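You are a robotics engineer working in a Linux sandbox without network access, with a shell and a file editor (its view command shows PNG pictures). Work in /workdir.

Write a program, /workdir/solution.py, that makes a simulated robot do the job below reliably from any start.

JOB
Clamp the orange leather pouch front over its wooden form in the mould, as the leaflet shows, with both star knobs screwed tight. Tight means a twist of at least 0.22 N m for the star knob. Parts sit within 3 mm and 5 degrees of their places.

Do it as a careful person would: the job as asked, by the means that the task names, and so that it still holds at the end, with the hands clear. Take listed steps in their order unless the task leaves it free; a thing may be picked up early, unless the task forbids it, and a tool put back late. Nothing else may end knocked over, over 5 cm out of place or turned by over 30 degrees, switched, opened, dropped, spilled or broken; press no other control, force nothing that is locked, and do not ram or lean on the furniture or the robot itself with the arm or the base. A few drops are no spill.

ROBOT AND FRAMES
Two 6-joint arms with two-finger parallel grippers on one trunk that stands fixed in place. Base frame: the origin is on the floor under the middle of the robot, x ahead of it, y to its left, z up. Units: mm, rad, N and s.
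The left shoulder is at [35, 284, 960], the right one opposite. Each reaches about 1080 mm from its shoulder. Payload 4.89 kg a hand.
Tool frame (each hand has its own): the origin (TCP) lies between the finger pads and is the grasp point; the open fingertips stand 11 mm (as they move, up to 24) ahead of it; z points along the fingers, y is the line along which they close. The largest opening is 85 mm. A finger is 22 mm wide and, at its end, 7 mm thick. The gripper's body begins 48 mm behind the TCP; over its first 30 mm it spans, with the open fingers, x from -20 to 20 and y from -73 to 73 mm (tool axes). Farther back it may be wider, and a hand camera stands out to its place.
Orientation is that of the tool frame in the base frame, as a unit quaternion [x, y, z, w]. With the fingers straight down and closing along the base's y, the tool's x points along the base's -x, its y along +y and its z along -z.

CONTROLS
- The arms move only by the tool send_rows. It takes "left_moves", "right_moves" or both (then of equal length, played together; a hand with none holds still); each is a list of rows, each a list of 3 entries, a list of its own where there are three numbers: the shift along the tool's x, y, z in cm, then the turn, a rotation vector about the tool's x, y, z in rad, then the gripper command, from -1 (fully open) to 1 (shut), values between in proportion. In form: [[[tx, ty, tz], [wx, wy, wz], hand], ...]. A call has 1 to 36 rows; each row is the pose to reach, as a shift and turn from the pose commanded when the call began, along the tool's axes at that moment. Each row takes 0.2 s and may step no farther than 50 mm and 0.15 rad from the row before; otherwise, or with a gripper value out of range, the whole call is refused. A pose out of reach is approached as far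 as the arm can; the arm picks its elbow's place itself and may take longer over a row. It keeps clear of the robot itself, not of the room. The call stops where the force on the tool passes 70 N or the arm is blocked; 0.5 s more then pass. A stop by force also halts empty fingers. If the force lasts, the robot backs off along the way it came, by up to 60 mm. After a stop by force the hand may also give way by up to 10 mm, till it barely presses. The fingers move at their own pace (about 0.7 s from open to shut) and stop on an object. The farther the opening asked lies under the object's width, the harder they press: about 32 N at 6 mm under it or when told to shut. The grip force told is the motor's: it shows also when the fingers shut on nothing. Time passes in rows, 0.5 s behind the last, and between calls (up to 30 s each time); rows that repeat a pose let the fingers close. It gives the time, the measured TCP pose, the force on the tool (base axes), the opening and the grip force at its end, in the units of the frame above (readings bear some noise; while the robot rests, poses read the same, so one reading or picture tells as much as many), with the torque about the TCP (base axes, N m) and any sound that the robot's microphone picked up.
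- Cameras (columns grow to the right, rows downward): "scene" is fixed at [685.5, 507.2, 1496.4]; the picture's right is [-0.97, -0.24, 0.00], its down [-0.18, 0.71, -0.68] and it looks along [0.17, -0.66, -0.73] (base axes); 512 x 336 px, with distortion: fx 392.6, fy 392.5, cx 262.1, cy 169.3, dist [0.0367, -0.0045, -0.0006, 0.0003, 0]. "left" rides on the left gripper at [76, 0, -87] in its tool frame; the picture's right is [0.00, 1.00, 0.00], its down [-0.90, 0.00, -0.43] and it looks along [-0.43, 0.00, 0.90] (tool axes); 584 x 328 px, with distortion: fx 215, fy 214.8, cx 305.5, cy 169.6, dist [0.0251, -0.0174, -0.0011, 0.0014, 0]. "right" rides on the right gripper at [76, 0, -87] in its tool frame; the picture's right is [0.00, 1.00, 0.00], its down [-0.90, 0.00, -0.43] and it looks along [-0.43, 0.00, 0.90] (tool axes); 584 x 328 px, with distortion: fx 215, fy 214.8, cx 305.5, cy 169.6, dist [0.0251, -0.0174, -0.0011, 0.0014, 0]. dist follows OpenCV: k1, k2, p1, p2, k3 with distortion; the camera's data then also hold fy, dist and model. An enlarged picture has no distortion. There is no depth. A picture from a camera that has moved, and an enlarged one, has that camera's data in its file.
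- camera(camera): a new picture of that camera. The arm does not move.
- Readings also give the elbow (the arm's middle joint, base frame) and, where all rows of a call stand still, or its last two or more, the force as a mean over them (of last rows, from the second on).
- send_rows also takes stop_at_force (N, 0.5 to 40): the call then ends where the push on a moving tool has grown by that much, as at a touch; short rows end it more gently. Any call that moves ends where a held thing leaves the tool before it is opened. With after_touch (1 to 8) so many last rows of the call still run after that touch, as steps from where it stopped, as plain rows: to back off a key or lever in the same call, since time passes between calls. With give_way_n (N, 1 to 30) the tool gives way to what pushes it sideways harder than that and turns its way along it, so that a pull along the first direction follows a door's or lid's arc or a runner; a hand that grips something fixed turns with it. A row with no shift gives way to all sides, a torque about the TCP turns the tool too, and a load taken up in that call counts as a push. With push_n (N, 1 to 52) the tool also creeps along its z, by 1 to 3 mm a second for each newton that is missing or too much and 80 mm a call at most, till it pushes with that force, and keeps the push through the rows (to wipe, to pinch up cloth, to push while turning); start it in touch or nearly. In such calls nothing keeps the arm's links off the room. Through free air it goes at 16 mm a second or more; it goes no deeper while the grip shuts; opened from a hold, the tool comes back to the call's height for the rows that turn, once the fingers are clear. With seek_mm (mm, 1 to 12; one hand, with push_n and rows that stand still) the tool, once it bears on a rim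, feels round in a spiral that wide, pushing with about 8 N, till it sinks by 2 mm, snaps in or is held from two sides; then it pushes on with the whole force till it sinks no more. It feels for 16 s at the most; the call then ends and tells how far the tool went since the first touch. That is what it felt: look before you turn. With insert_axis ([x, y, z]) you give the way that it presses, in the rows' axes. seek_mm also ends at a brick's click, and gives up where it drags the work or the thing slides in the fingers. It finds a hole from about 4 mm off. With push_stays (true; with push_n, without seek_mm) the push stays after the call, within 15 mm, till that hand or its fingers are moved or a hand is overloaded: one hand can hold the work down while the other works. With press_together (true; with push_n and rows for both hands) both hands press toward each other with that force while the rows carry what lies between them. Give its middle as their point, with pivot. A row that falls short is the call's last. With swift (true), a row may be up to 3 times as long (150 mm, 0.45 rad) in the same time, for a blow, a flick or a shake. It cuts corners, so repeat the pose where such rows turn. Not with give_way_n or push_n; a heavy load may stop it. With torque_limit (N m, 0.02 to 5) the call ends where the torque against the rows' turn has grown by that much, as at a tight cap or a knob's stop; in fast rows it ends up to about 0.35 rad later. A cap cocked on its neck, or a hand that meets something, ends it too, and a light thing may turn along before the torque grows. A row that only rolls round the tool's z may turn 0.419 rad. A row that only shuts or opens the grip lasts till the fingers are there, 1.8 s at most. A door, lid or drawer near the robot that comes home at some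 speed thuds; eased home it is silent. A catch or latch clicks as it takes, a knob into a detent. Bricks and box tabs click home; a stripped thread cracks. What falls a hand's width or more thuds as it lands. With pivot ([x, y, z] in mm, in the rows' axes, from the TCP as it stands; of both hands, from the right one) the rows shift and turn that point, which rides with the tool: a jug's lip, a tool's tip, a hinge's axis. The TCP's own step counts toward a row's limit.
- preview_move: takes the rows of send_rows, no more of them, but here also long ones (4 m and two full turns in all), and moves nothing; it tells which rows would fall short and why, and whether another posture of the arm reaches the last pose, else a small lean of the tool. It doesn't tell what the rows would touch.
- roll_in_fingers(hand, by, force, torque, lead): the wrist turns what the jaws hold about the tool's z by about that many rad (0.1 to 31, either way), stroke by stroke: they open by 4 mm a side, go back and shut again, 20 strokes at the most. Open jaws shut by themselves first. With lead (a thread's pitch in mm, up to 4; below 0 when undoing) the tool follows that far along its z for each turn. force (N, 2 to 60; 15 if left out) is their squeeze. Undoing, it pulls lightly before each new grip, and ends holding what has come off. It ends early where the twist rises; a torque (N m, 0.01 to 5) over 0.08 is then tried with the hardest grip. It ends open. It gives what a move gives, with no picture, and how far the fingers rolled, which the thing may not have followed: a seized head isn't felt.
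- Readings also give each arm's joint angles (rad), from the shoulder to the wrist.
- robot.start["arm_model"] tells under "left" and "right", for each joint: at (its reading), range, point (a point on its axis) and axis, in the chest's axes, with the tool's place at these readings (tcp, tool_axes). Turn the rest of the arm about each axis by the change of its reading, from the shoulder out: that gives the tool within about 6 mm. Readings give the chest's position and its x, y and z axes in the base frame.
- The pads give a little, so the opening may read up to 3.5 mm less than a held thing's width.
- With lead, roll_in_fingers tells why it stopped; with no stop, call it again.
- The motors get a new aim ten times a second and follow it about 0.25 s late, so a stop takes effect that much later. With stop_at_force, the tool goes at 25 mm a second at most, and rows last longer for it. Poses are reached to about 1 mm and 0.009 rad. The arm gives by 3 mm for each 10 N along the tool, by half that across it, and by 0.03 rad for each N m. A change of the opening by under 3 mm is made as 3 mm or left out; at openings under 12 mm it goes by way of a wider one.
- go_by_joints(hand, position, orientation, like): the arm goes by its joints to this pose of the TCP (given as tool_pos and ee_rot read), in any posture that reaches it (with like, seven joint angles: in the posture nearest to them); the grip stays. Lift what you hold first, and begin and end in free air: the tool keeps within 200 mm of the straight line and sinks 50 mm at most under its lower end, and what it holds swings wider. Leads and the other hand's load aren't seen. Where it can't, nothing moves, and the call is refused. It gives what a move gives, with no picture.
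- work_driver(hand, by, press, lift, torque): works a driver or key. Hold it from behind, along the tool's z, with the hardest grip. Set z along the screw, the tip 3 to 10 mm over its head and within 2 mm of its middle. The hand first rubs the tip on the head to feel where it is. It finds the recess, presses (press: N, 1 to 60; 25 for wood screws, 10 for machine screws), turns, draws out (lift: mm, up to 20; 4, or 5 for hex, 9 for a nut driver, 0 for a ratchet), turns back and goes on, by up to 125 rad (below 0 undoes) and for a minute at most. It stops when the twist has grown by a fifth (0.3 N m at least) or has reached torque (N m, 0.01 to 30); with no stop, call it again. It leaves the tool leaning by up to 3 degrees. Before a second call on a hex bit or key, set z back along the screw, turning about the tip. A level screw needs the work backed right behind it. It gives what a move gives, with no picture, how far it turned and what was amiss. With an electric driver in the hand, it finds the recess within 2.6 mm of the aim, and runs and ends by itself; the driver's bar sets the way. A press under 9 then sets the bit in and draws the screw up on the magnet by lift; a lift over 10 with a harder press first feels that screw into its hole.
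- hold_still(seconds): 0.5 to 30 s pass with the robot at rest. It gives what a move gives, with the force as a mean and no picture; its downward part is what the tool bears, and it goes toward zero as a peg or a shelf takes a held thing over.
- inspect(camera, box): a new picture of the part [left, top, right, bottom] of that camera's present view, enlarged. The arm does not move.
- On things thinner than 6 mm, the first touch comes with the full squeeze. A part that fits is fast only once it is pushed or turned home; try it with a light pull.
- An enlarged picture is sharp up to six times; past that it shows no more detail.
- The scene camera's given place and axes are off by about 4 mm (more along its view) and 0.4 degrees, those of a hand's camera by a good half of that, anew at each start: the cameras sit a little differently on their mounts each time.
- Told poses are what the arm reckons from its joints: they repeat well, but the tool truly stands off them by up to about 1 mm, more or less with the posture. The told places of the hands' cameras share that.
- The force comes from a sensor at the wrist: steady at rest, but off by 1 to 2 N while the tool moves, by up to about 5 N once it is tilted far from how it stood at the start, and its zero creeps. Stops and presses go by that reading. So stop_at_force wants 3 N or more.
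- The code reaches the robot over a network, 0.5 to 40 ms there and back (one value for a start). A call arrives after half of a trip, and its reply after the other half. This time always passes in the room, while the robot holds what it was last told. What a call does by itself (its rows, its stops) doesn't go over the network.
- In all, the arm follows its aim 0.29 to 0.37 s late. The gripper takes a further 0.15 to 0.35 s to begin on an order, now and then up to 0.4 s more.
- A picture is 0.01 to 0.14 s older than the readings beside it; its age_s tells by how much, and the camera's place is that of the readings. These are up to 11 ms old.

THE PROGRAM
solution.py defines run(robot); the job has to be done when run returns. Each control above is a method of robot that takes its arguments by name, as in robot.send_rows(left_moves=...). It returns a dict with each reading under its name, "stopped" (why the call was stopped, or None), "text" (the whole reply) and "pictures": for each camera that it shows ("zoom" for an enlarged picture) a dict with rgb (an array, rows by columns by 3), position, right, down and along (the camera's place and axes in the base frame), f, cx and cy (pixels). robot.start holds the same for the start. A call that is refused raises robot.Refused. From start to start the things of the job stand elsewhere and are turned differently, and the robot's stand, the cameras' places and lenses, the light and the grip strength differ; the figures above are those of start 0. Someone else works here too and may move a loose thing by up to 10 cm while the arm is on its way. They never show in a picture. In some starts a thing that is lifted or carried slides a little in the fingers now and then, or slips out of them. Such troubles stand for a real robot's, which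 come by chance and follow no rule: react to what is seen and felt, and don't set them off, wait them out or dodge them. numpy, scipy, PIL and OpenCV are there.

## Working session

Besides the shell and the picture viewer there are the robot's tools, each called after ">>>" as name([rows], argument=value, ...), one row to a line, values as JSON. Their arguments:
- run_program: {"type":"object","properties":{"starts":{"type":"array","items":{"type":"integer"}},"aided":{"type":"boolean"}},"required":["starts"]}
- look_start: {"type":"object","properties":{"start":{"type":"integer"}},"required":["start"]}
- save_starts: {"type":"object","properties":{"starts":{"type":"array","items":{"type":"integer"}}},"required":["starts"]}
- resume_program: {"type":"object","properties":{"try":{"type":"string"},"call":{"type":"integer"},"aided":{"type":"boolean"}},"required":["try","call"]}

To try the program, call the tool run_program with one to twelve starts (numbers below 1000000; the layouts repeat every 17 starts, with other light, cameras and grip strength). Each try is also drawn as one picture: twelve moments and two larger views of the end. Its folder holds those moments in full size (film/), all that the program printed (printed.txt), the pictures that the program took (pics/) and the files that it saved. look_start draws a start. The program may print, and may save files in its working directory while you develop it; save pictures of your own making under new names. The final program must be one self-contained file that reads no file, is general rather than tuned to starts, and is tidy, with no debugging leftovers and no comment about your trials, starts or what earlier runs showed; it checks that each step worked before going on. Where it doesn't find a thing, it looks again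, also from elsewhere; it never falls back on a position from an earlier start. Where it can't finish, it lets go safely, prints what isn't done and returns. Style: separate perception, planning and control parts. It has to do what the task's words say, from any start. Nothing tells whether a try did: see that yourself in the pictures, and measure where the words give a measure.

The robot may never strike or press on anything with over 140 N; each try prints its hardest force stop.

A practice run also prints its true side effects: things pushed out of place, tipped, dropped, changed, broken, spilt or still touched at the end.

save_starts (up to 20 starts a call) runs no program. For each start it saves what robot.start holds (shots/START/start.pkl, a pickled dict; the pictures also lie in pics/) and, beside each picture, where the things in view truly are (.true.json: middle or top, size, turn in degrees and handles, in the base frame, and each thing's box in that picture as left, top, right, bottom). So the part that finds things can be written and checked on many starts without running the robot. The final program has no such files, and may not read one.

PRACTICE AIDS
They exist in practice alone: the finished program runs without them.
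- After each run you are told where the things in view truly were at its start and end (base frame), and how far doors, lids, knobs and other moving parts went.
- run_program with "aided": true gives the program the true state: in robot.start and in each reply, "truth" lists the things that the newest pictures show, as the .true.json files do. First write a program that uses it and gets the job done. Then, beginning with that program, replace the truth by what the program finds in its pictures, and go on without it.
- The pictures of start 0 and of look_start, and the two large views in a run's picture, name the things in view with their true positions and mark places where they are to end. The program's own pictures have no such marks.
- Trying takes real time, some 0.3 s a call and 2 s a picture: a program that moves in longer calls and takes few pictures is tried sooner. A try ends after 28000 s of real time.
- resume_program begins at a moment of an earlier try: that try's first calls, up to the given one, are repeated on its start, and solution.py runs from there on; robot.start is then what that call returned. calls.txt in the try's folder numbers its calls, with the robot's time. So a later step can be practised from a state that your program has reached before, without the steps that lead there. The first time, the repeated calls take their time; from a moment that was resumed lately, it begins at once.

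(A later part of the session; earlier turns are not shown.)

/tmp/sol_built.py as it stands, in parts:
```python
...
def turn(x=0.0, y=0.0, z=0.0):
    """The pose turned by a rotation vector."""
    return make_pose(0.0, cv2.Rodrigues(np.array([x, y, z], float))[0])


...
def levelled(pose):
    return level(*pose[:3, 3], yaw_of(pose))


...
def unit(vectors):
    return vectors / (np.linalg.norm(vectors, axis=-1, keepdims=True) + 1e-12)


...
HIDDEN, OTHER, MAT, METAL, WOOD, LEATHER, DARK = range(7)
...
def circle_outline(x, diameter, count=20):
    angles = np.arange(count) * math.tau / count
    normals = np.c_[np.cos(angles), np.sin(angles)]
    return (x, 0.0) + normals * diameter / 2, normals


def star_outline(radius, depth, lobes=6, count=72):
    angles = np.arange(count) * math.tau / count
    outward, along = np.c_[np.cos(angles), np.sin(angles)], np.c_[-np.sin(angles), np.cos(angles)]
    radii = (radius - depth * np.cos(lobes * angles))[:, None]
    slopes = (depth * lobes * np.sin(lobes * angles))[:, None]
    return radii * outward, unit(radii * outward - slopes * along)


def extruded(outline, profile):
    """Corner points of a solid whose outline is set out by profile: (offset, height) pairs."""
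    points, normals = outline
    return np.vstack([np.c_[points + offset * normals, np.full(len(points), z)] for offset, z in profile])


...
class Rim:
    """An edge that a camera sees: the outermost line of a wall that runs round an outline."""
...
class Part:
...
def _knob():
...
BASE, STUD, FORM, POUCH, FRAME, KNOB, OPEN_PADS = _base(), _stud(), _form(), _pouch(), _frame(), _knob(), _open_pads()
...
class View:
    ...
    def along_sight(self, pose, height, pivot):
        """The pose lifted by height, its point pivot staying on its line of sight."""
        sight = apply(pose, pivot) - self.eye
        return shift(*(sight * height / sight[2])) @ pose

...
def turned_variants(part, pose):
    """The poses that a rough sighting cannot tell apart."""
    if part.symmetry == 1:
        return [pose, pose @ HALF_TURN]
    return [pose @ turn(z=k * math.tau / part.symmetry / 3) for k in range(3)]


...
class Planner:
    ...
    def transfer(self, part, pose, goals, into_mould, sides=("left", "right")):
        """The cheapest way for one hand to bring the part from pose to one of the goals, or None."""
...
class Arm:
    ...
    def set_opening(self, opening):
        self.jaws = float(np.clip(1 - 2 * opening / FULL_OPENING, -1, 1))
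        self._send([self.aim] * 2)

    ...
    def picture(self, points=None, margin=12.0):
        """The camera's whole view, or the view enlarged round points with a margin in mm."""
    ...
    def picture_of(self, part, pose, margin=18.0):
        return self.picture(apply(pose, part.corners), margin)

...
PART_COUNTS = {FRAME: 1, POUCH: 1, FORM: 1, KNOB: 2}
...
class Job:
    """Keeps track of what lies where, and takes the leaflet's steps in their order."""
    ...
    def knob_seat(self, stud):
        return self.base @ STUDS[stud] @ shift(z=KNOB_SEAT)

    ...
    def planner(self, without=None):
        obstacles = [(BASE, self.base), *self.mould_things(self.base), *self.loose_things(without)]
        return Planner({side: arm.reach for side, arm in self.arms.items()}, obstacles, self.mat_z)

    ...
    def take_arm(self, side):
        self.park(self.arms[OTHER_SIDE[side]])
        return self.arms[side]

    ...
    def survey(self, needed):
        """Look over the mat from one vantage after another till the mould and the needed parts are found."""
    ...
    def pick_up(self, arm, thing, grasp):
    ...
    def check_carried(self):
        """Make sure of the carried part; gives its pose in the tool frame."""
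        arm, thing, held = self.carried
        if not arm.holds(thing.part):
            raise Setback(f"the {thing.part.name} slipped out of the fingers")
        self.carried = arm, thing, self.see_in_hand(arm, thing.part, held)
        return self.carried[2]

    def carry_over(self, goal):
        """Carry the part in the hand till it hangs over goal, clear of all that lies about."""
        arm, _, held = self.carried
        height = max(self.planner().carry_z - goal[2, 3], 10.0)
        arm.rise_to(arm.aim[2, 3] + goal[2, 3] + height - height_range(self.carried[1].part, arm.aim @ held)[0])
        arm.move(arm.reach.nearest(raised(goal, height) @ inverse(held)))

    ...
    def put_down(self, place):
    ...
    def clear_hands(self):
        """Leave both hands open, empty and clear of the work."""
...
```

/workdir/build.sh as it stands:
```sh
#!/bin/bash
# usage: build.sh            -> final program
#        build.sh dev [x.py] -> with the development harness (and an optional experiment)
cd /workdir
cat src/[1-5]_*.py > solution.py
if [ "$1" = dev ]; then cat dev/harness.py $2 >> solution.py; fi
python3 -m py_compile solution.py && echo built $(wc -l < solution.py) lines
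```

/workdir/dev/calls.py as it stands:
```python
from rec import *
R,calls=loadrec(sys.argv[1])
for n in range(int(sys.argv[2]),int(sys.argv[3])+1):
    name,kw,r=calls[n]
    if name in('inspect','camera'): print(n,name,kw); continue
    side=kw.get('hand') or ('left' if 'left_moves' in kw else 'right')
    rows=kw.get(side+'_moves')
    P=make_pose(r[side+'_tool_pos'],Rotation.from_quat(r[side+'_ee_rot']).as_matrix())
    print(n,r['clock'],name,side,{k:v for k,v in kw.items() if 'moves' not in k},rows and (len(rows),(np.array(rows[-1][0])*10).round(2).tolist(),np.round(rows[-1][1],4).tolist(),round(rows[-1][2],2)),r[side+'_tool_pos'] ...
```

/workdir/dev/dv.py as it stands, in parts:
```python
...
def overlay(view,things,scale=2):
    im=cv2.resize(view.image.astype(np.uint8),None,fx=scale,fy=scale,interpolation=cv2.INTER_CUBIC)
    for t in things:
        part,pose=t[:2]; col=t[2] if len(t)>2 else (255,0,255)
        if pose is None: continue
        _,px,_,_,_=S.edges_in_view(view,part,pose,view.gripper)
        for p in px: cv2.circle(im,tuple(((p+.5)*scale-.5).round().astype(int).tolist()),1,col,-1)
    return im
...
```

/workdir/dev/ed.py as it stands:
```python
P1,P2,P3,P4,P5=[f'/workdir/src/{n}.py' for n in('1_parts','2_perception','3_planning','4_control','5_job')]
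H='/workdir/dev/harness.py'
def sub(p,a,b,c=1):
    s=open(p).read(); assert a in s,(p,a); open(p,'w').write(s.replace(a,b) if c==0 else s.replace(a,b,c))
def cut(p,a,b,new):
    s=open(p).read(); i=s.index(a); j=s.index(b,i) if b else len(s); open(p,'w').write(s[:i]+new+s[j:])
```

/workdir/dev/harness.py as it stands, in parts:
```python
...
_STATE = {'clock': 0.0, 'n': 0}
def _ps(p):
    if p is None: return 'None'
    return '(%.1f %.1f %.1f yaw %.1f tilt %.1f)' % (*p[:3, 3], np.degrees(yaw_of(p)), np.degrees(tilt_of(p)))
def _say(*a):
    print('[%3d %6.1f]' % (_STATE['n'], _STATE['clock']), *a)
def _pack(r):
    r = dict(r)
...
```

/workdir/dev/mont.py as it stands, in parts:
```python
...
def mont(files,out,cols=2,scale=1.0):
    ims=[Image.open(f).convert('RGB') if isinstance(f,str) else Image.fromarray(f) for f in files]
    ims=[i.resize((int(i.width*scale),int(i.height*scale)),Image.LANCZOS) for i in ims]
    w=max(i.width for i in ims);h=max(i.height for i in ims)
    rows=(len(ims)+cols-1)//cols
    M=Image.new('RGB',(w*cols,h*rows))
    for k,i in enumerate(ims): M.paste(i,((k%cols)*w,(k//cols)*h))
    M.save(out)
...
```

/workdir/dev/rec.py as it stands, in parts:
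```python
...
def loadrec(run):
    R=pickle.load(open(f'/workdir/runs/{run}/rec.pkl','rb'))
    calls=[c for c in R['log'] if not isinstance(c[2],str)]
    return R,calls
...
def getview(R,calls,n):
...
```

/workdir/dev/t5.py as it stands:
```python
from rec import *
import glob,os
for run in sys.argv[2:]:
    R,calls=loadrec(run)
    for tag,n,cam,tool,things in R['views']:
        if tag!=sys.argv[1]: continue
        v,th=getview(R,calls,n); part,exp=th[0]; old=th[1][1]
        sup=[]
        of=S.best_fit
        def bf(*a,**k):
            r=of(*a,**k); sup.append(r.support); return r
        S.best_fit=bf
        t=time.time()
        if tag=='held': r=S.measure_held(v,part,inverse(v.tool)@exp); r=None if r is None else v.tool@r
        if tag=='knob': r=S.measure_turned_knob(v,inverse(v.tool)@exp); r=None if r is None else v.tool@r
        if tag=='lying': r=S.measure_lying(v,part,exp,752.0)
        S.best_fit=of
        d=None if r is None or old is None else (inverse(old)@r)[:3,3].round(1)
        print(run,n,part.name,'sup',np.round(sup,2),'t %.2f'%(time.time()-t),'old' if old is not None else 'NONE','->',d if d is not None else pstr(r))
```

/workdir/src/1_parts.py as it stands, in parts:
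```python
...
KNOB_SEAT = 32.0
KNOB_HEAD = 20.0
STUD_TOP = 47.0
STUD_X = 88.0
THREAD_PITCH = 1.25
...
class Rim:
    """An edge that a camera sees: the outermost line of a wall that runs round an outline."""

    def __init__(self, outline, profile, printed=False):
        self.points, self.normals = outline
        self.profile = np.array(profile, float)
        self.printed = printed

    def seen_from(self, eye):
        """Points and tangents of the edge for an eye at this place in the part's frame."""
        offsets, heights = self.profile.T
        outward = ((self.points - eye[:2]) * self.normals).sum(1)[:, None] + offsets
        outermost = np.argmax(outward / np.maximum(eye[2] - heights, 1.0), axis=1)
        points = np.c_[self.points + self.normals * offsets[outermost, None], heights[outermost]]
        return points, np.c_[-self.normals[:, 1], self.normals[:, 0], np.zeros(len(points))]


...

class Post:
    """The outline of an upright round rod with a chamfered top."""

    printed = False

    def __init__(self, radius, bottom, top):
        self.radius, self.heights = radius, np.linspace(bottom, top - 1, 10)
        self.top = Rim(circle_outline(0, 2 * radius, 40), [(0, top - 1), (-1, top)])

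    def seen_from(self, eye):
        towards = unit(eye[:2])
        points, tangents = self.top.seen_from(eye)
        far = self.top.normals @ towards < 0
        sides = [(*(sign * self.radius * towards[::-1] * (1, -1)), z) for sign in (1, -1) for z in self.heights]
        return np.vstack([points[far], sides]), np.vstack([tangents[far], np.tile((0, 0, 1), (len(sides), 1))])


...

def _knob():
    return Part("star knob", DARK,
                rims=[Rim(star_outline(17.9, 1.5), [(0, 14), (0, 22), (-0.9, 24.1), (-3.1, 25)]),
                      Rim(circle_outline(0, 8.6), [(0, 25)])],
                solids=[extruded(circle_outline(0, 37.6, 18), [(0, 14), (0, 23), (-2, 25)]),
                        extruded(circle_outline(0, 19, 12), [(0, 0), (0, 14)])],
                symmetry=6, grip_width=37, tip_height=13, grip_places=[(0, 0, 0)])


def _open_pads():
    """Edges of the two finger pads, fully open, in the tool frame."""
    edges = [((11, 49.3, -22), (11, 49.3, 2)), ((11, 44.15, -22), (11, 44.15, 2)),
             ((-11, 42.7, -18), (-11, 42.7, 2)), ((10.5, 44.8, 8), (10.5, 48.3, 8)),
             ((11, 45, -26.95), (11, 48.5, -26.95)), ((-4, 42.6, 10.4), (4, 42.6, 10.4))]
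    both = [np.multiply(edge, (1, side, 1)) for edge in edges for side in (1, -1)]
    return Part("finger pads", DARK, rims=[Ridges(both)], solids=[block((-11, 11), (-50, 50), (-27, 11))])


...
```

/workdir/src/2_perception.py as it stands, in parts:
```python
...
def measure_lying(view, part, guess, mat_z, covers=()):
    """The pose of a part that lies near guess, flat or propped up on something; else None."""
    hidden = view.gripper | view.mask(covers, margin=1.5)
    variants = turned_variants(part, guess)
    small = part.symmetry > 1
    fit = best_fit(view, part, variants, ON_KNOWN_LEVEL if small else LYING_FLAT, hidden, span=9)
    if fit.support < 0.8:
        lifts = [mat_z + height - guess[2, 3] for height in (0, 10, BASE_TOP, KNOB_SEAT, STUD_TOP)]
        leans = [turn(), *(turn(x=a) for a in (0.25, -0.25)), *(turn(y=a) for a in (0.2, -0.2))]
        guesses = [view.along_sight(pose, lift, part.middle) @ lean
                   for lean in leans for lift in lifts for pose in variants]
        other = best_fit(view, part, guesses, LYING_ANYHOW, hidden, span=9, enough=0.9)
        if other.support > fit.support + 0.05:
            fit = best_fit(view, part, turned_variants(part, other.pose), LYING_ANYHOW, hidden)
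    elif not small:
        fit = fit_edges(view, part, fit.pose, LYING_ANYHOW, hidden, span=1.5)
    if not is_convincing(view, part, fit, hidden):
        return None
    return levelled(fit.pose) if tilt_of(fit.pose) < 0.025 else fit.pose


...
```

View /tmp/o.png

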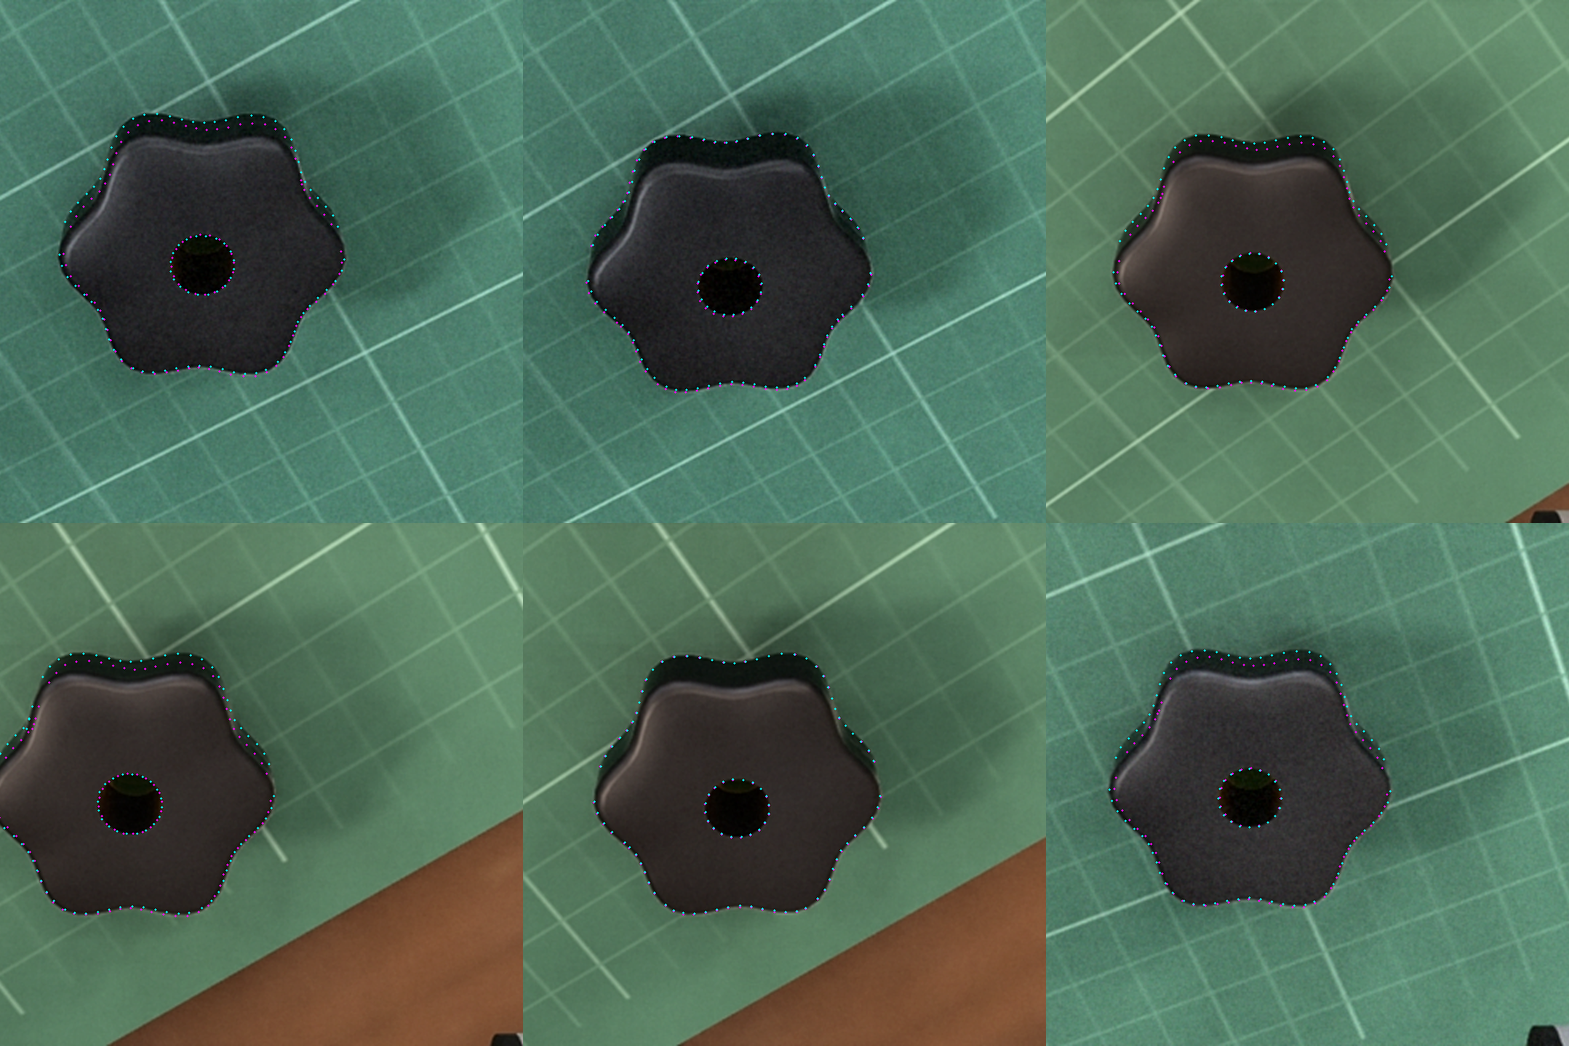

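```bash
cd /workdir/dev && python3 - <<'E'
from ed import *
sub(P2,'''    variants = turned_variants(part, guess)
    small = part.symmetry > 1
''','''    small = part.symmetry > 1
    if small and abs(guess[2, 3] - mat_z) < 8:
        guess = view.along_sight(levelled(guess), mat_z - guess[2, 3], part.middle)
    variants = turned_variants(part, guess)
''')
sub(H,'''    print('[%3d %6.1f]' % (_STATE['n'], _STATE['clock']), *a)
''','''    _print('[%3d %6.1f]' % (_STATE['n'], _STATE['clock']), *a, file=_FILE, flush=True)
_FILE = open('log.txt', 'w'); _print = print
def print(*a, **k):
    _say(*a); _print('[%d]' % _STATE['n'], *a)
''')
E
cat > exp_knobslip.py <<'E'

def _exp(self):
    self.clear_hands()
    self.survey(needed=PART_COUNTS)
    slips = 0
    for k in range(8):
        try:
            things = [t for t in self.loose if t.part is KNOB]
            if not things: break
            thing = things[k % len(things)]
            seats = [self.knob_seat(1) @ turn(z=k * math.pi / 6) for k in range(12)]
            tr = self.planner(thing).transfer(KNOB, thing.pose, seats, True) or self.planner(thing).transfer(KNOB, thing.pose, [thing.pose], True)
            arm = self.take_arm(tr.side)
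            self.pick_up(arm, thing, tr.grasp)
            self.carry_over(tr.goal)
            self.check_carried()
            self.put_down(thing.pose)
        except Setback as e:
            print('SETBACK', k, e)
            if self.carried: self.carried[0].picture()
            self.clear_hands()
            arm.set_opening(85)
            arm.picture(); arm.picture_of(KNOB, thing.pose, 60)
            try:
                self.survey(needed=())
            except Setback as e:
                print(e)
            print('knobs', [_ps(t.pose) for t in self.loose if t.part is KNOB])
Job.carry_out = _exp
E
cd .. && ./build.sh dev dev/exp_knobslip.py
```

```text
built 1525 lines
```

>>> run_program(starts=[0,4,19,22,26,29,31])

```text
start 0: the program ran to its end; ended at 225 s after 153 calls; force stops 0; side effects: none; picture: runs/014_start0/film.png
truly, at the start (base frame, mm): mould base middle [838.0, -60.0, 775.0], turned -38.0 degrees; pouch form middle [796.0, 145.0, 764.0], turned -90.0 degrees; moulded pouch front middle [901.0, 146.0, 766.0], turned -90.0 degrees; clamp frame middle [803.0, -325.0, 768.0], turned -90.0 degrees; star knob middle [908.0, -284.0, 764.0], turned -90.0 degrees; star knob middle [928.0, -373.0, 764.0], turned -151.0 degrees
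truly, at the end (base frame, mm): mould base middle [838.0, -60.0, 775.0], turned -38.0 degrees; pouch form middle [796.0, 145.0, 764.0], turned -90.0 degrees; moulded pouch front middle [901.0, 146.0, 766.0], turned -90.0 degrees; clamp frame middle [803.0, -325.0, 768.0], turned -90.0 degrees; star knob middle [912.0, -285.0, 764.0], turned -86.0 degrees; star knob middle [932.0, -375.0, 764.0], turned -157.0 degrees
[152] Done: the pouch front is clamped over its form and both star knobs are tight.

start 4: the program ran to its end; ended at 100 s after 82 calls; force stops 0; side effects: mould knob1 is still touched; picture: runs/014_start4/film.png
truly, at the start (base frame, mm): mould base middle [670.0, -24.0, 775.0], turned 127.0 degrees; pouch form middle [693.0, 187.0, 764.0], turned -22.0 degrees; moulded pouch front middle [806.0, 179.0, 766.0], turned -90.0 degrees; clamp frame middle [703.0, -290.0, 768.0], turned -90.0 degrees; star knob middle [809.0, -251.0, 764.0], turned -90.0 degrees; star knob middle [808.0, -331.0, 764.0], turned -90.0 degrees; pouch mould board middle [740.0, -40.0, 751.0], turned -90.0 degrees
truly, at the end (base frame, mm): mould base middle [670.0, -24.0, 775.0], turned 127.0 degrees; pouch form middle [693.0, 187.0, 764.0], turned -22.0 degrees; moulded pouch front middle [806.0, 179.0, 766.0], turned -90.0 degrees; clamp frame middle [703.0, -290.0, 768.0], turned -90.0 degrees; star knob middle [810.0, -250.0, 764.0], turned -91.0 degrees; star knob middle [809.0, -330.0, 826.0], turned -75.0 degrees; pouch mould board middle [740.0, -40.0, 751.0], turned -90.0 degrees; pouch mould leaflet middle [1042.0, -45.0, 873.0], turned -86.0 degrees
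[79] SETBACK 3 the star knob is not to be seen in the fingers
Traceback (most recent call last):
  File "solution.py", line 1513, in _exp
    self.put_down(thing.pose)
    ~~~~~~~~~~~~~^^^^^^^^^^^^
  File "solution.py", line 1220, in put_down
    held = self.check_carried()
  File "solution.py", line 1202, in check_carried
    self.carried = arm, thing, self.see_in_hand(arm, thing.part, held)
                               ~~~~~~~~~~~~~~~~^^^^^^^^^^^^^^^^^^^^^^^
  File "solution.py", line 1194, in see_in_hand
    raise Setback(f"the {part.name} is not to be seen in the fingers")
<run_path>.Setback: the star knob is not to be seen in the fingers

During handling of the above exception, another exception occurred:

Traceback (most recent call last):
  File "solution.py", line 1492, in run
    _run(_Rec(robot))
    ~~~~^^^^^^^^^^^^^
  File "solution.py", line 1399, in run
    job.carry_out()
    ~~~~~~~~~~~~~^^
  File "solution.py", line 1517, in _exp
    self.clear_hands()
    ~~~~~~~~~~~~~~~~^^
  File "solution.py", line 1374, in clear_hands
    self.put_down(thing.pose)
    ~~~~~~~~~~~~~^^^^^^^^^^^^
  File "solution.py", line 1220, in put_down
    held = self.check_carried()
  File "solution.py", line 1202, in check_carried
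    self.carried = arm, thing, self.see_in_hand(arm, thing.part, held)
                               ~~~~~~~~~~~~~~~~^^^^^^^^^^^^^^^^^^^^^^^
  File "solution.py", line 1194, in see_in_hand
    raise Setback(f"the {part.name} is not to be seen in the fingers")
<run_path>.Setback: the star knob is not to be seen in the fingers

start 19: the program ran to its end; ended at 217 s after 152 calls; force stops 0; side effects: none; picture: runs/014_start19/film.png
truly, at the start (base frame, mm): mould base middle [766.0, -134.0, 775.0], turned -104.0 degrees; pouch form middle [791.0, 92.0, 764.0], turned -90.0 degrees; moulded pouch front middle [896.0, 92.0, 766.0], turned -90.0 degrees; clamp frame middle [796.0, -378.0, 768.0], turned -90.0 degrees; star knob middle [901.0, -338.0, 764.0], turned -90.0 degrees; star knob middle [901.0, -418.0, 764.0], turned -90.0 degrees
truly, at the end (base frame, mm): mould base middle [766.0, -134.0, 775.0], turned -104.0 degrees; pouch form middle [791.0, 92.0, 764.0], turned -90.0 degrees; moulded pouch front middle [896.0, 92.0, 766.0], turned -90.0 degrees; clamp frame middle [796.0, -378.0, 768.0], turned -90.0 degrees; star knob middle [906.0, -339.0, 764.0], turned -91.0 degrees; star knob middle [907.0, -418.0, 764.0], turned -78.0 degrees
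[151] Done: the pouch front is clamped over its form and both star knobs are tight.

start 22: the program ran to its end; ended at 227 s after 182 calls; force stops 0; side effects: none; picture: runs/014_start22/film.png
truly, at the start (base frame, mm): mould base middle [768.0, 4.0, 775.0], turned 162.0 degrees; pouch form middle [795.0, 225.0, 764.0], turned -91.0 degrees; moulded pouch front middle [929.0, 224.0, 766.0], turned -105.0 degrees; clamp frame middle [793.0, -245.0, 768.0], turned -91.0 degrees; star knob middle [899.0, -206.0, 764.0], turned -91.0 degrees; star knob middle [914.0, -274.0, 764.0], turned 36.0 degrees; pouch mould board middle [831.0, 5.0, 751.0], turned -91.0 degrees
truly, at the end (base frame, mm): mould base middle [768.0, 4.0, 775.0], turned 162.0 degrees; pouch form middle [795.0, 225.0, 764.0], turned -91.0 degrees; moulded pouch front middle [929.0, 224.0, 766.0], turned -105.0 degrees; clamp frame middle [793.0, -245.0, 768.0], turned -91.0 degrees; star knob middle [901.0, -205.0, 764.0], turned -91.0 degrees; star knob middle [916.0, -274.0, 764.0], turned 37.0 degrees
[55] SETBACK 2 the star knob is not between the fingers
[71] knobs ['(904.6 -205.7 750.3 yaw 29.2 tilt 0.0)', '(917.3 -274.7 750.3 yaw -22.6 tilt 0.0)']
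[78] SETBACK 3 the star knob is not between the fingers
[94] knobs ['(916.6 -274.5 750.5 yaw -22.7 tilt 0.0)', '(904.0 -205.5 750.5 yaw 29.4 tilt 0.0)']
[101] SETBACK 4 the star knob is not between the fingers
[117] knobs ['(904.2 -205.7 750.3 yaw 28.9 tilt 0.0)', '(916.9 -274.7 750.3 yaw -22.7 tilt 0.0)']
[141] SETBACK 6 the star knob is not between the fingers
[157] knobs ['(904.2 -205.5 750.3 yaw 29.2 tilt 0.0)', '(919.1 -275.3 750.3 yaw -21.9 tilt 0.0)']
[164] SETBACK 7 the star knob is not between the fingers
[180] knobs ['(904.4 -205.5 750.3 yaw 28.9 tilt 0.0)', '(919.2 -275.3 750.3 yaw -22.3 tilt 0.0)']
[180] Done: the pouch front is clamped over its form and both star knobs are tight.

start 26: the program ran to its end; ended at 227 s after 167 calls; force stops 0; side effects: none; picture: runs/014_start26/film.png
truly, at the start (base frame, mm): mould base middle [744.0, -130.0, 775.0], turned -109.0 degrees; pouch form middle [641.0, 92.0, 764.0], turned -90.0 degrees; moulded pouch front middle [746.0, 92.0, 766.0], turned -90.0 degrees; clamp frame middle [646.0, -378.0, 768.0], turned -90.0 degrees; star knob middle [751.0, -338.0, 764.0], turned -90.0 degrees; star knob middle [745.0, -411.0, 764.0], turned -166.0 degrees; pouch mould board middle [681.0, -128.0, 751.0], turned -90.0 degrees
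truly, at the end (base frame, mm): mould base middle [744.0, -130.0, 775.0], turned -109.0 degrees; pouch form middle [641.0, 92.0, 764.0], turned -90.0 degrees; moulded pouch front middle [746.0, 92.0, 766.0], turned -90.0 degrees; clamp frame middle [646.0, -378.0, 768.0], turned -90.0 degrees; star knob middle [767.0, -146.0, 782.0], turned -64.0 degrees; star knob middle [752.0, -411.0, 764.0], turned -160.0 degrees
[61] SETBACK 2 the part slipped out of the fingers
[79] knobs ['(764.5 -146.4 771.3 yaw -4.4 tilt 0.0)', '(747.5 -412.8 751.3 yaw 13.4 tilt 0.0)']
[166] Done: the pouch front is clamped over its form and both star knobs are tight.

start 29: the program ran to its end; ended at 204 s after 152 calls; force stops 0; side effects: none; picture: runs/014_start29/film.png
truly, at the start (base frame, mm): mould base middle [839.0, 54.0, 775.0], turned 93.0 degrees; pouch form middle [691.0, 292.0, 764.0], turned -90.0 degrees; moulded pouch front middle [807.0, 285.0, 766.0], turned -77.0 degrees; clamp frame middle [696.0, -178.0, 768.0], turned -90.0 degrees; star knob middle [801.0, -138.0, 764.0], turned -90.0 degrees; star knob middle [816.0, -235.0, 764.0], turned 155.0 degrees; pouch mould board middle [731.0, 72.0, 751.0], turned -90.0 degrees
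truly, at the end (base frame, mm): mould base middle [839.0, 54.0, 775.0], turned 93.0 degrees; pouch form middle [691.0, 292.0, 764.0], turned -90.0 degrees; moulded pouch front middle [807.0, 285.0, 766.0], turned -77.0 degrees; clamp frame middle [696.0, -178.0, 768.0], turned -90.0 degrees; star knob middle [808.0, -135.0, 764.0], turned -97.0 degrees; star knob middle [823.0, -234.0, 764.0], turned 151.0 degrees
[151] Done: the pouch front is clamped over its form and both star knobs are tight.

start 31: the program ran to its end; ended at 204 s after 148 calls; force stops 0; side effects: none; picture: runs/014_start31/film.png
truly, at the start (base frame, mm): mould base middle [777.0, -117.0, 775.0], turned -128.0 degrees; pouch form middle [674.0, 80.0, 764.0], turned -88.0 degrees; moulded pouch front middle [802.0, 88.0, 766.0], turned 85.0 degrees; clamp frame middle [694.0, -389.0, 768.0], turned -88.0 degrees; star knob middle [798.0, -346.0, 764.0], turned -88.0 degrees; star knob middle [800.0, -426.0, 764.0], turned -88.0 degrees; pouch mould board middle [721.0, -138.0, 751.0], turned -88.0 degrees
truly, at the end (base frame, mm): mould base middle [777.0, -117.0, 775.0], turned -128.0 degrees; pouch form middle [674.0, 80.0, 764.0], turned -88.0 degrees; moulded pouch front middle [802.0, 88.0, 766.0], turned 85.0 degrees; clamp frame middle [694.0, -389.0, 768.0], turned -88.0 degrees; star knob middle [815.0, -328.0, 770.0], turned -32.0 degrees; star knob middle [852.0, -274.0, 764.0], turned 5.0 degrees
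[128] SETBACK 6 the part slipped out of the fingers
[146] knobs []
[146] Done: the pouch front is clamped over its form and both star knobs are tight.
```

```bash
cd /workdir; sed -n '/^\[ 5[3-9]/,/^\[ 6[6]/p' runs/014_start26/log.txt | cut -c1-200 | head -12; echo; grep -E "^\[1(2[3-9]|[34][0-9])" runs/014_start31/log.txt | cut -c1-200 | head -40; grep -E "^\[ (7[0-9]|8)" runs/014_start4/log.txt | cut -c1-200; cd dev; python3 calls.py 014_start31 124 133 | cut -c1-220;  python3 calls.py 014_start26 58 62 | cut -c1-220
```

```text
[ 55   72.6]   held star knob tool-in-part [ 0.8  0.2 34.9] change [-0.8 -0.7  1.1] rot [-0.6  0.3  0.2]
[ 58   75.9]   held star knob tool-in-part [ 0.4  0.3 34.9] change [-0.3 -0.8  1.3] rot [-0.8 -0.1  0.2]
[ 60   79.0]   held star knob tool-in-part [ 0.3  0.3 35. ] change [-0. -0. -0.] rot [-0.2  0.2  0.2]
[ 61   80.8]    ~ send_rows right [760.6, -207.8, 849.0] F [0.0, 0.1, -0.4] T [-0.01, 0.01, -0.01] gap 0.0 ['stopped in row 7 (right hand): the held thing left the tool']
[ 61   80.8] SETBACK 2 the part slipped out of the fingers
[ 74   92.9]   mould True (742.4 -130.8 751.3 yaw -109.4 tilt 0.0)
[ 75   92.9]   lying clamp frame guess (650.0 -382.5 751.3 yaw 90.0 tilt 0.0) -> (645.0 -378.6 762.9 yaw -90.1 tilt 0.0)
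[ 76   92.9]   lying pouch front guess (737.5 100.0 751.3 yaw 85.0 tilt 0.0) -> (744.8 91.6 751.6 yaw -90.1 tilt 0.0)
[ 77   92.9]   lying form guess (640.0 97.5 751.3 yaw 90.0 tilt 0.0) -> (639.5 92.0 752.3 yaw -90.0 tilt 0.0)
[ 78   92.9]   lying star knob guess (777.5 -142.5 751.3 yaw 0.0 tilt 0.0) -> (764.5 -146.4 771.3 yaw -4.4 tilt 0.0)
[ 79   92.9]   lying star knob guess (745.0 -417.5 751.3 yaw 0.0 tilt 0.0) -> (747.5 -412.8 751.3 yaw 13.4 tilt 0.0)
[ 79   92.9] knobs ['(764.5 -146.4 771.3 yaw -4.4 tilt 0.0)', '(747.5 -412.8 751.3 yaw 13.4 tilt 0.0)']

[124  176.1]   held star knob tool-in-part [-0.1 -0.5 36.1] change [-0.3  0.6  0.2] rot [ 0.1  0.4 -0.1]
[127  180.3]   held star knob tool-in-part [-0.  -0.2 36.4] change [-0.5  0.3 -0.1] rot [ 0.1  0.8 -0.1]
[128  182.2]    ~ send_rows right [812.7, -281.5, 852.1] F [0.0, -0.3, 0.3] T [0.05, 0.0, 0.0] gap 0.0 ['stopped in row 6 (right hand): the held thing left the tool']
[128  182.2] SETBACK 6 the part slipped out of the fingers
[141  194.8]   mould True (778.6 -117.3 753.0 yaw -128.0 tilt 0.0)
[142  194.8]   lying clamp frame guess (700.4 -394.6 753.0 yaw 90.0 tilt 0.0) -> (694.7 -389.5 763.5 yaw -88.2 tilt 0.0)
[143  194.8]   lying pouch front guess (790.4 90.4 753.0 yaw 85.0 tilt 0.0) -> (803.1 88.6 753.1 yaw 85.3 tilt 0.0)
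[144  194.8]   lying form guess (675.4 85.4 753.0 yaw 90.0 tilt 0.0) -> (675.1 80.6 753.1 yaw -88.1 tilt 0.0)
[145  194.8]   lying star knob guess (852.9 -264.6 753.0 yaw 0.0 tilt 0.0) -> None
[146  194.8]   lying star knob guess (820.4 -329.6 753.0 yaw 0.0 tilt 0.0) -> None
[146  194.8] knobs []
[146  194.8] Done: the pouch front is clamped over its form and both star knobs are tight.
[148  204.2] END cpu 9.1
[ 72   89.4]   held star knob tool-in-part [ 0.3  0.2 35.1] change [-0.1 -0.5  0.8] rot [-0.4  0.2  0.5]
[ 75   92.9]   held star knob tool-in-part [ 0.3  0.3 35. ] change [-0.2 -0.7  1.3] rot [-0.7 -0.2  0.2]
[ 77   95.6]   held star knob tool-in-part [ 0.3  0.3 35. ] change [-0.1 -0.   0. ] rot [-0.   0.2  0. ]
[ 79   98.3]   held star knob None
[ 79   98.3] SETBACK 3 the star knob is not to be seen in the fingers
[ 82  100.4]   held star knob None
[ 82  100.4] END cpu 4.6
124 inspect {'camera': 'right', 'box': [240, 144, 372, 270]}
125 178.5 send_rows right {} (2, [0.0, 0.0, 0.0], [0.0, 0.0, 0.0], 1.0) [801.3, -427.3, 789.4] [0.0024 0.0015] yaw 151.76 F [-0.2, -0.5, 0.7] T [0.08, -0.03, 0.02] gap 36.7 q6 0.3
126 180.3 send_rows right {} (6, [0.0, 0.0, -62.97], [0.0, 0.0, 0.0], 1.0) [801.2, -427.2, 852.2] [0.0024 0.0015] yaw 151.76 F [-0.2, -0.8, -0.4] T [0.13, -0.03, -0.01] gap 36.7 q6 0.3
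127 inspect {'camera': 'right', 'box': [240, 144, 372, 270]}
128 182.2 send_rows right {} (14, [151.4, 348.8, 0.02], [-0.0118, -0.0054, -0.3543], 1.0) [812.7, -281.5, 852.1] [0.003  0.0056] yaw 159.72 F [0.0, -0.3, 0.3] T [0.05, 0.0, 0.0] gap 0.0 q6 0.36
129 inspect {'camera': 'right', 'box': [0, 0, 584, 328]}
130 183.7 send_rows right {} (2, [0.0, 0.0, 0.0], [0.0, 0.0, 0.0], 0.76) [812.6, -281.9, 852.0] [0.003  0.0056] yaw 159.72 F [0.0, -0.3, 0.2] T [0.05, 0.0, 0.0] gap 10.1 q6 0.358
131 185.1 send_rows right {} (4, [-0.01, 0.1, -15.8], [0.0, 0.0, 0.0], 0.76) [812.6, -282.1, 867.5] [0.003  0.0056] yaw 159.72 F [-0.2, -0.5, 0.0] T [0.08, -0.03, -0.01] gap 10.1 q6 0.358
132 187.2 send_rows right {} (2, [0.0, 0.0, 0.0], [0.0, 0.0, 0.0], -1.0) [812.6, -282.0, 867.5] [0.003  0.0056] yaw 159.72 F [-0.2, -0.4, 0.1] T [0.06, -0.02, -0.01] gap 85.3 q6 0.358
133 inspect {'camera': 'right', 'box': [0, 0, 584, 328]}
58 inspect {'camera': 'right', 'box': [229, 145, 359, 269]}
59 79.0 send_rows right {} (12, [-161.27, 242.42, 1.18], [-0.0096, -0.0112, -0.1888], 1.0) [772.1, -47.3, 849.3] [0.004  0.0122] yaw -139.51 F [0.2, 0.0, 0.1] T [0.02, 0.03, -0.01] gap 36.6 q6 -0.394
60 inspect {'camera': 'right', 'box': [228, 145, 360, 270]}
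61 80.8 send_rows right {} (12, [203.53, -207.99, -4.07], [0.0032, -0.0056, 0.1959], 1.0) [760.6, -207.8, 849.0] [0.01   0.0219] yaw -145.82 F [0.0, 0.1, -0.4] T [-0.01, 0.01, -0.01] gap 0.0 q6 -0.494
62 inspect {'camera': 'right', 'box': [0, 0, 584, 328]}
```

```bash
cd /workdir/dev && python3 - <<'E'
from rec import *
ims=[]
for run,n in [('014_start31',129),('014_start31',133),('014_start31',145),('014_start31',146),('014_start4',77),('014_start4',79)]:
    R,calls=loadrec(run); v,th=getview(R,calls,n)
    im=overlay(v,[(th[0][0],th[0][1],(0,255,255))] if th else [])
    ims.append(np.clip(im.astype(float)*1.4,0,255).astype(np.uint8))
mont(ims,'/tmp/o.png',2,0.7)
E
```

```text
(no output)
```

View /tmp/o.png

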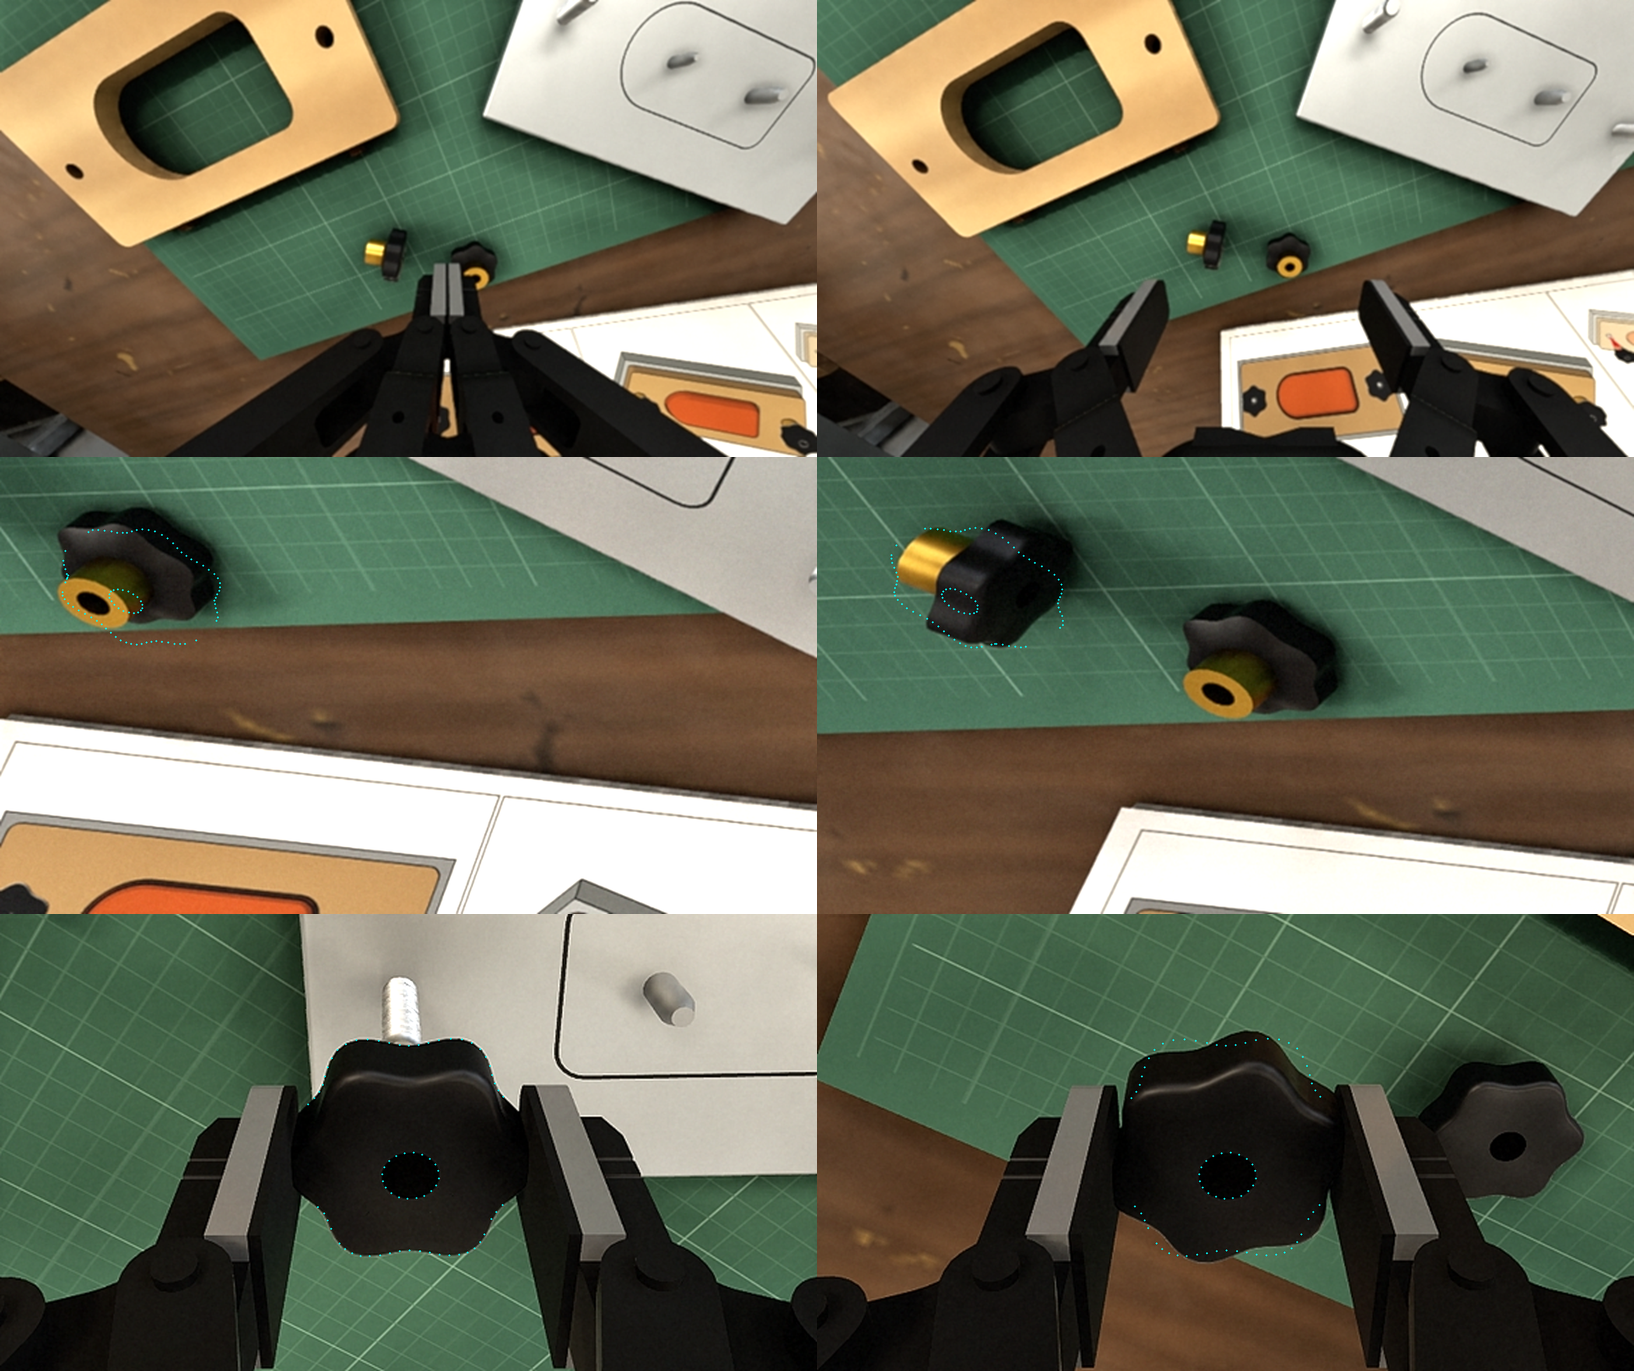

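```bash
cd /workdir && cp -r src /tmp/src_013 && mkdir -p keep && cp -r src keep/src_013 && cd dev && python3 - <<'E'
from ed import *
sub(P1,'''    """An edge that a camera sees: the outermost line of a wall that runs round an outline."""

    def __init__(self, outline, profile, printed=False):
        self.points, self.normals = outline
        self.profile = np.array(profile, float)
        self.printed = printed

    def seen_from(self, eye):
        """Points and tangents of the edge for an eye at this place in the part's frame."""
        offsets, heights = self.profile.T
''','''    """An edge that a camera sees: the outermost line of a wall that runs round an outline."""

    def __init__(self, outline, profile, printed=False, underside=False):
        self.points, self.normals = outline
        self.profile = np.array(profile, float)
        self.printed = printed
        self.facing = -1 if underside else 1

    def seen_from(self, eye):
        """Points and tangents of the edge for an eye at this place in the part's frame."""
        offsets, heights = self.profile.T
        if self.facing * unit(eye - (0, 0, heights[-1]))[2] < 0.2:
            return np.empty((0, 3)), np.empty((0, 3))
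''')
sub(P1,'''class Post:''','''class Silhouette:
    """The outline, from any side, of a compact body; it is given by points on its surface round a hub."""

    printed = False
    SECTORS = 72

    def __init__(self, surface, hub):
        self.surface, self.hub = surface, np.array(hub, float)

    def seen_from(self, eye):
        sight, rays = unit(self.hub - eye), self.surface - eye
        across = unit(np.cross(sight, np.eye(3)[np.abs(sight).argmin()]))
        flat = (rays @ across + 1j * (rays @ np.cross(sight, across))) / (rays @ sight)
        sectors = np.floor(np.angle(flat) / math.tau * self.SECTORS)
        order = np.lexsort((np.abs(flat), sectors))
        points = self.surface[order[np.r_[np.diff(sectors[order]) != 0, True]]]
        return points, unit(np.roll(points, -1, axis=0) - np.roll(points, 1, axis=0))


class Post:''')
cut(P1,'def _knob():','def _open_pads','''def _knob():
    head = extruded(star_outline(17.9, 1.5, count=216), [*((0, z) for z in range(14, 23)), (-0.9, 24.1), (-3.1, 25)])
    boss = extruded(circle_outline(0, BOSS_WIDTH, 108), [(0, z) for z in range(14)])
    return Part("star knob", DARK,
                rims=[Silhouette(np.vstack([head, boss]), hub=(0, 0, 16)), Rim(circle_outline(0, 8.6), [(0, 25)]),
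                      Rim(circle_outline(0, 8.6, 12), [(0, 0)], underside=True),
                      Rim(circle_outline(0, BOSS_WIDTH), [(0, 0)], underside=True)],
                solids=[extruded(circle_outline(0, 37.6, 18), [(0, 14), (0, 23), (-2, 25)]),
                        extruded(circle_outline(0, BOSS_WIDTH, 12), [(0, 0), (0, 14)])],
                symmetry=6, grip_width=37, tip_height=13, grip_places=[(0, 0, 0)])


''')
sub(P1,"KNOB_HEAD = 20.0\n","KNOB_HEAD = 20.0\nBOSS_WIDTH = 19.0\n")
E
python3 t5.py held 013_start19 013_start28 013_start32| grep knob | cut -c1-100 | head -24; python3 t5.py knob 012_start0 | cut -c1-100;  python3 t5.py lying 013_start19 013_start28 013_start32| grep knob | cut -c1-120
```

```text
013_start19 135 star knob sup [0.97] t 0.21 old -> [ 0.1 -0.1 -0.1]
013_start19 138 star knob sup [0.96] t 0.16 old -> [ 0.  -0.1 -0.1]
013_start19 143 star knob sup [1.] t 0.02 old -> [ 0.1 -0.1 -0.2]
013_start19 156 star knob sup [0.97] t 0.13 old -> [ 0.2  0.1 -0.2]
013_start19 159 star knob sup [0.96] t 0.12 old -> [ 0.2 -0.1 -0.2]
013_start19 164 star knob sup [1.] t 0.02 old -> [ 0.1 -0.1 -0.1]
013_start28 88 star knob sup [0.95] t 0.13 old -> [-0.  -0.1  0. ]
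013_start28 91 star knob sup [0.91] t 0.12 old -> [-0.  -0.1  0. ]
013_start28 96 star knob sup [0.96] t 0.12 old -> [ 0.   0.4 -0.3]
013_start28 110 star knob sup [0.91] t 0.14 old -> [ 0.  -0.1 -0. ]
013_start28 119 star knob sup [0.97] t 0.13 old -> [ 0.2 -0.1 -0.1]
013_start28 122 star knob sup [0.94] t 0.12 old -> [ 0.1 -0.  -0.1]
013_start28 128 star knob sup [0.99] t 0.02 old -> [ 0.  0. -0.]
013_start32 89 star knob sup [0.95] t 0.14 old -> [ 0.1 -0.1 -0.1]
013_start32 92 star knob sup [0.94] t 0.17 old -> [ 0.2 -0.1 -0.2]
013_start32 97 star knob sup [0.96] t 0.12 old -> [ 0.  -0.3 -0.2]
013_start32 111 star knob sup [0.36 0.49] t 0.88 NONE -> None
013_start32 126 star knob sup [0.93] t 0.16 old -> [ 0.1 -0.  -0. ]
013_start32 135 star knob sup [0.96] t 0.13 old -> [ 0.1 -0.1 -0.1]
013_start32 138 star knob sup [0.96] t 0.12 old -> [ 0.  -0.2 -0.2]
013_start32 143 star knob sup [0.97] t 0.02 old -> [ 0.  -0.1 -0.1]
012_start0 171 star knob sup [0.99] t 0.04 old -> [0. 0. 0.]
012_start0 174 star knob sup [1.] t 0.03 old -> [-0.1 -0.1 -0.1]
012_start0 176 star knob sup [0.97] t 0.11 old -> [-0.  -0.1 -0.1]
012_start0 198 star knob sup [0.96] t 0.11 old -> [ 0. -0. -0.]
012_start0 201 star knob sup [0.97] t 0.11 old -> [-0.  -0.  -0.1]
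012_start0 203 star knob sup [0.97] t 0.11 old -> [-0.  -0.1 -0.1]
012_start0 205 star knob sup [1.] t 0.03 old -> [ 0.1 -0.  -0.1]
012_start0 213 star knob sup [0.98] t 0.03 old -> [ 0.1  0.  -0. ]
012_start0 215 star knob sup [1.] t 0.02 old -> [ 0.  0. -0.]
012_start0 223 star knob sup [0.99] t 0.03 old -> [0. 0. 0.]
012_start0 225 star knob sup [1.] t 0.03 old -> [ 0.1 -0.  -0.1]
013_start19 13 star knob sup [0.98] t 0.10 old -> [-0.3  0.5  0.7]
013_start19 14 star knob sup [0.99] t 0.10 old -> [-0.3  0.5  0.7]
013_start19 81 star knob sup [0.98] t 0.09 old -> [-0.8  0.   0.9]
013_start19 82 star knob sup [1.] t 0.10 old -> [-0.7 -0.1  0.9]
013_start19 104 star knob sup [0.88] t 0.10 old -> [-0.3  0.6  0.7]
013_start19 105 star knob sup [0.28 0.93 0.93] t 0.23 old -> [-1.2 -0.1  1.5]
013_start19 131 star knob sup [0.98] t 0.13 old -> [0.2 0.3 0.7]
013_start19 152 star knob sup [0.98] t 0.13 old -> [-0.4 -0.   0.7]
013_start28 13 star knob sup [0.97] t 0.11 old -> [-0.7  1.2  1.6]
013_start28 14 star knob sup [0.97] t 0.11 old -> [-1.3 -0.3  1.6]
013_start28 84 star knob sup [0.99] t 0.13 old -> [-0.2 -0.7  1.6]
013_start28 106 star knob sup [0.97] t 0.13 old -> [-2.2  2.7  4.1]
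013_start28 115 star knob sup [0.99] t 0.12 old -> [ 0.5 -0.6 -2. ]
013_start32 13 star knob sup [0.96] t 0.10 old -> [-0.5  0.6  1.1]
013_start32 14 star knob sup [0.99] t 0.11 old -> [-0.5  0.4  1.1]
013_start32 85 star knob sup [0.99] t 0.12 old -> [-0.3  0.5  1.1]
013_start32 107 star knob sup [0.99] t 0.13 old -> [-2.   2.4  3.7]
013_start32 116 star knob sup [0.41 0.65 0.64] t 2.91 NONE -> None
013_start32 118 star knob sup [0.63 0.72 0.69] t 2.28 old -> None
013_start32 122 star knob sup [0.98] t 0.12 old -> [-1.7  3.   4.6]
013_start32 131 star knob sup [0.99] t 0.12 old -> [ 0.2 -0.4 -1.2]
```

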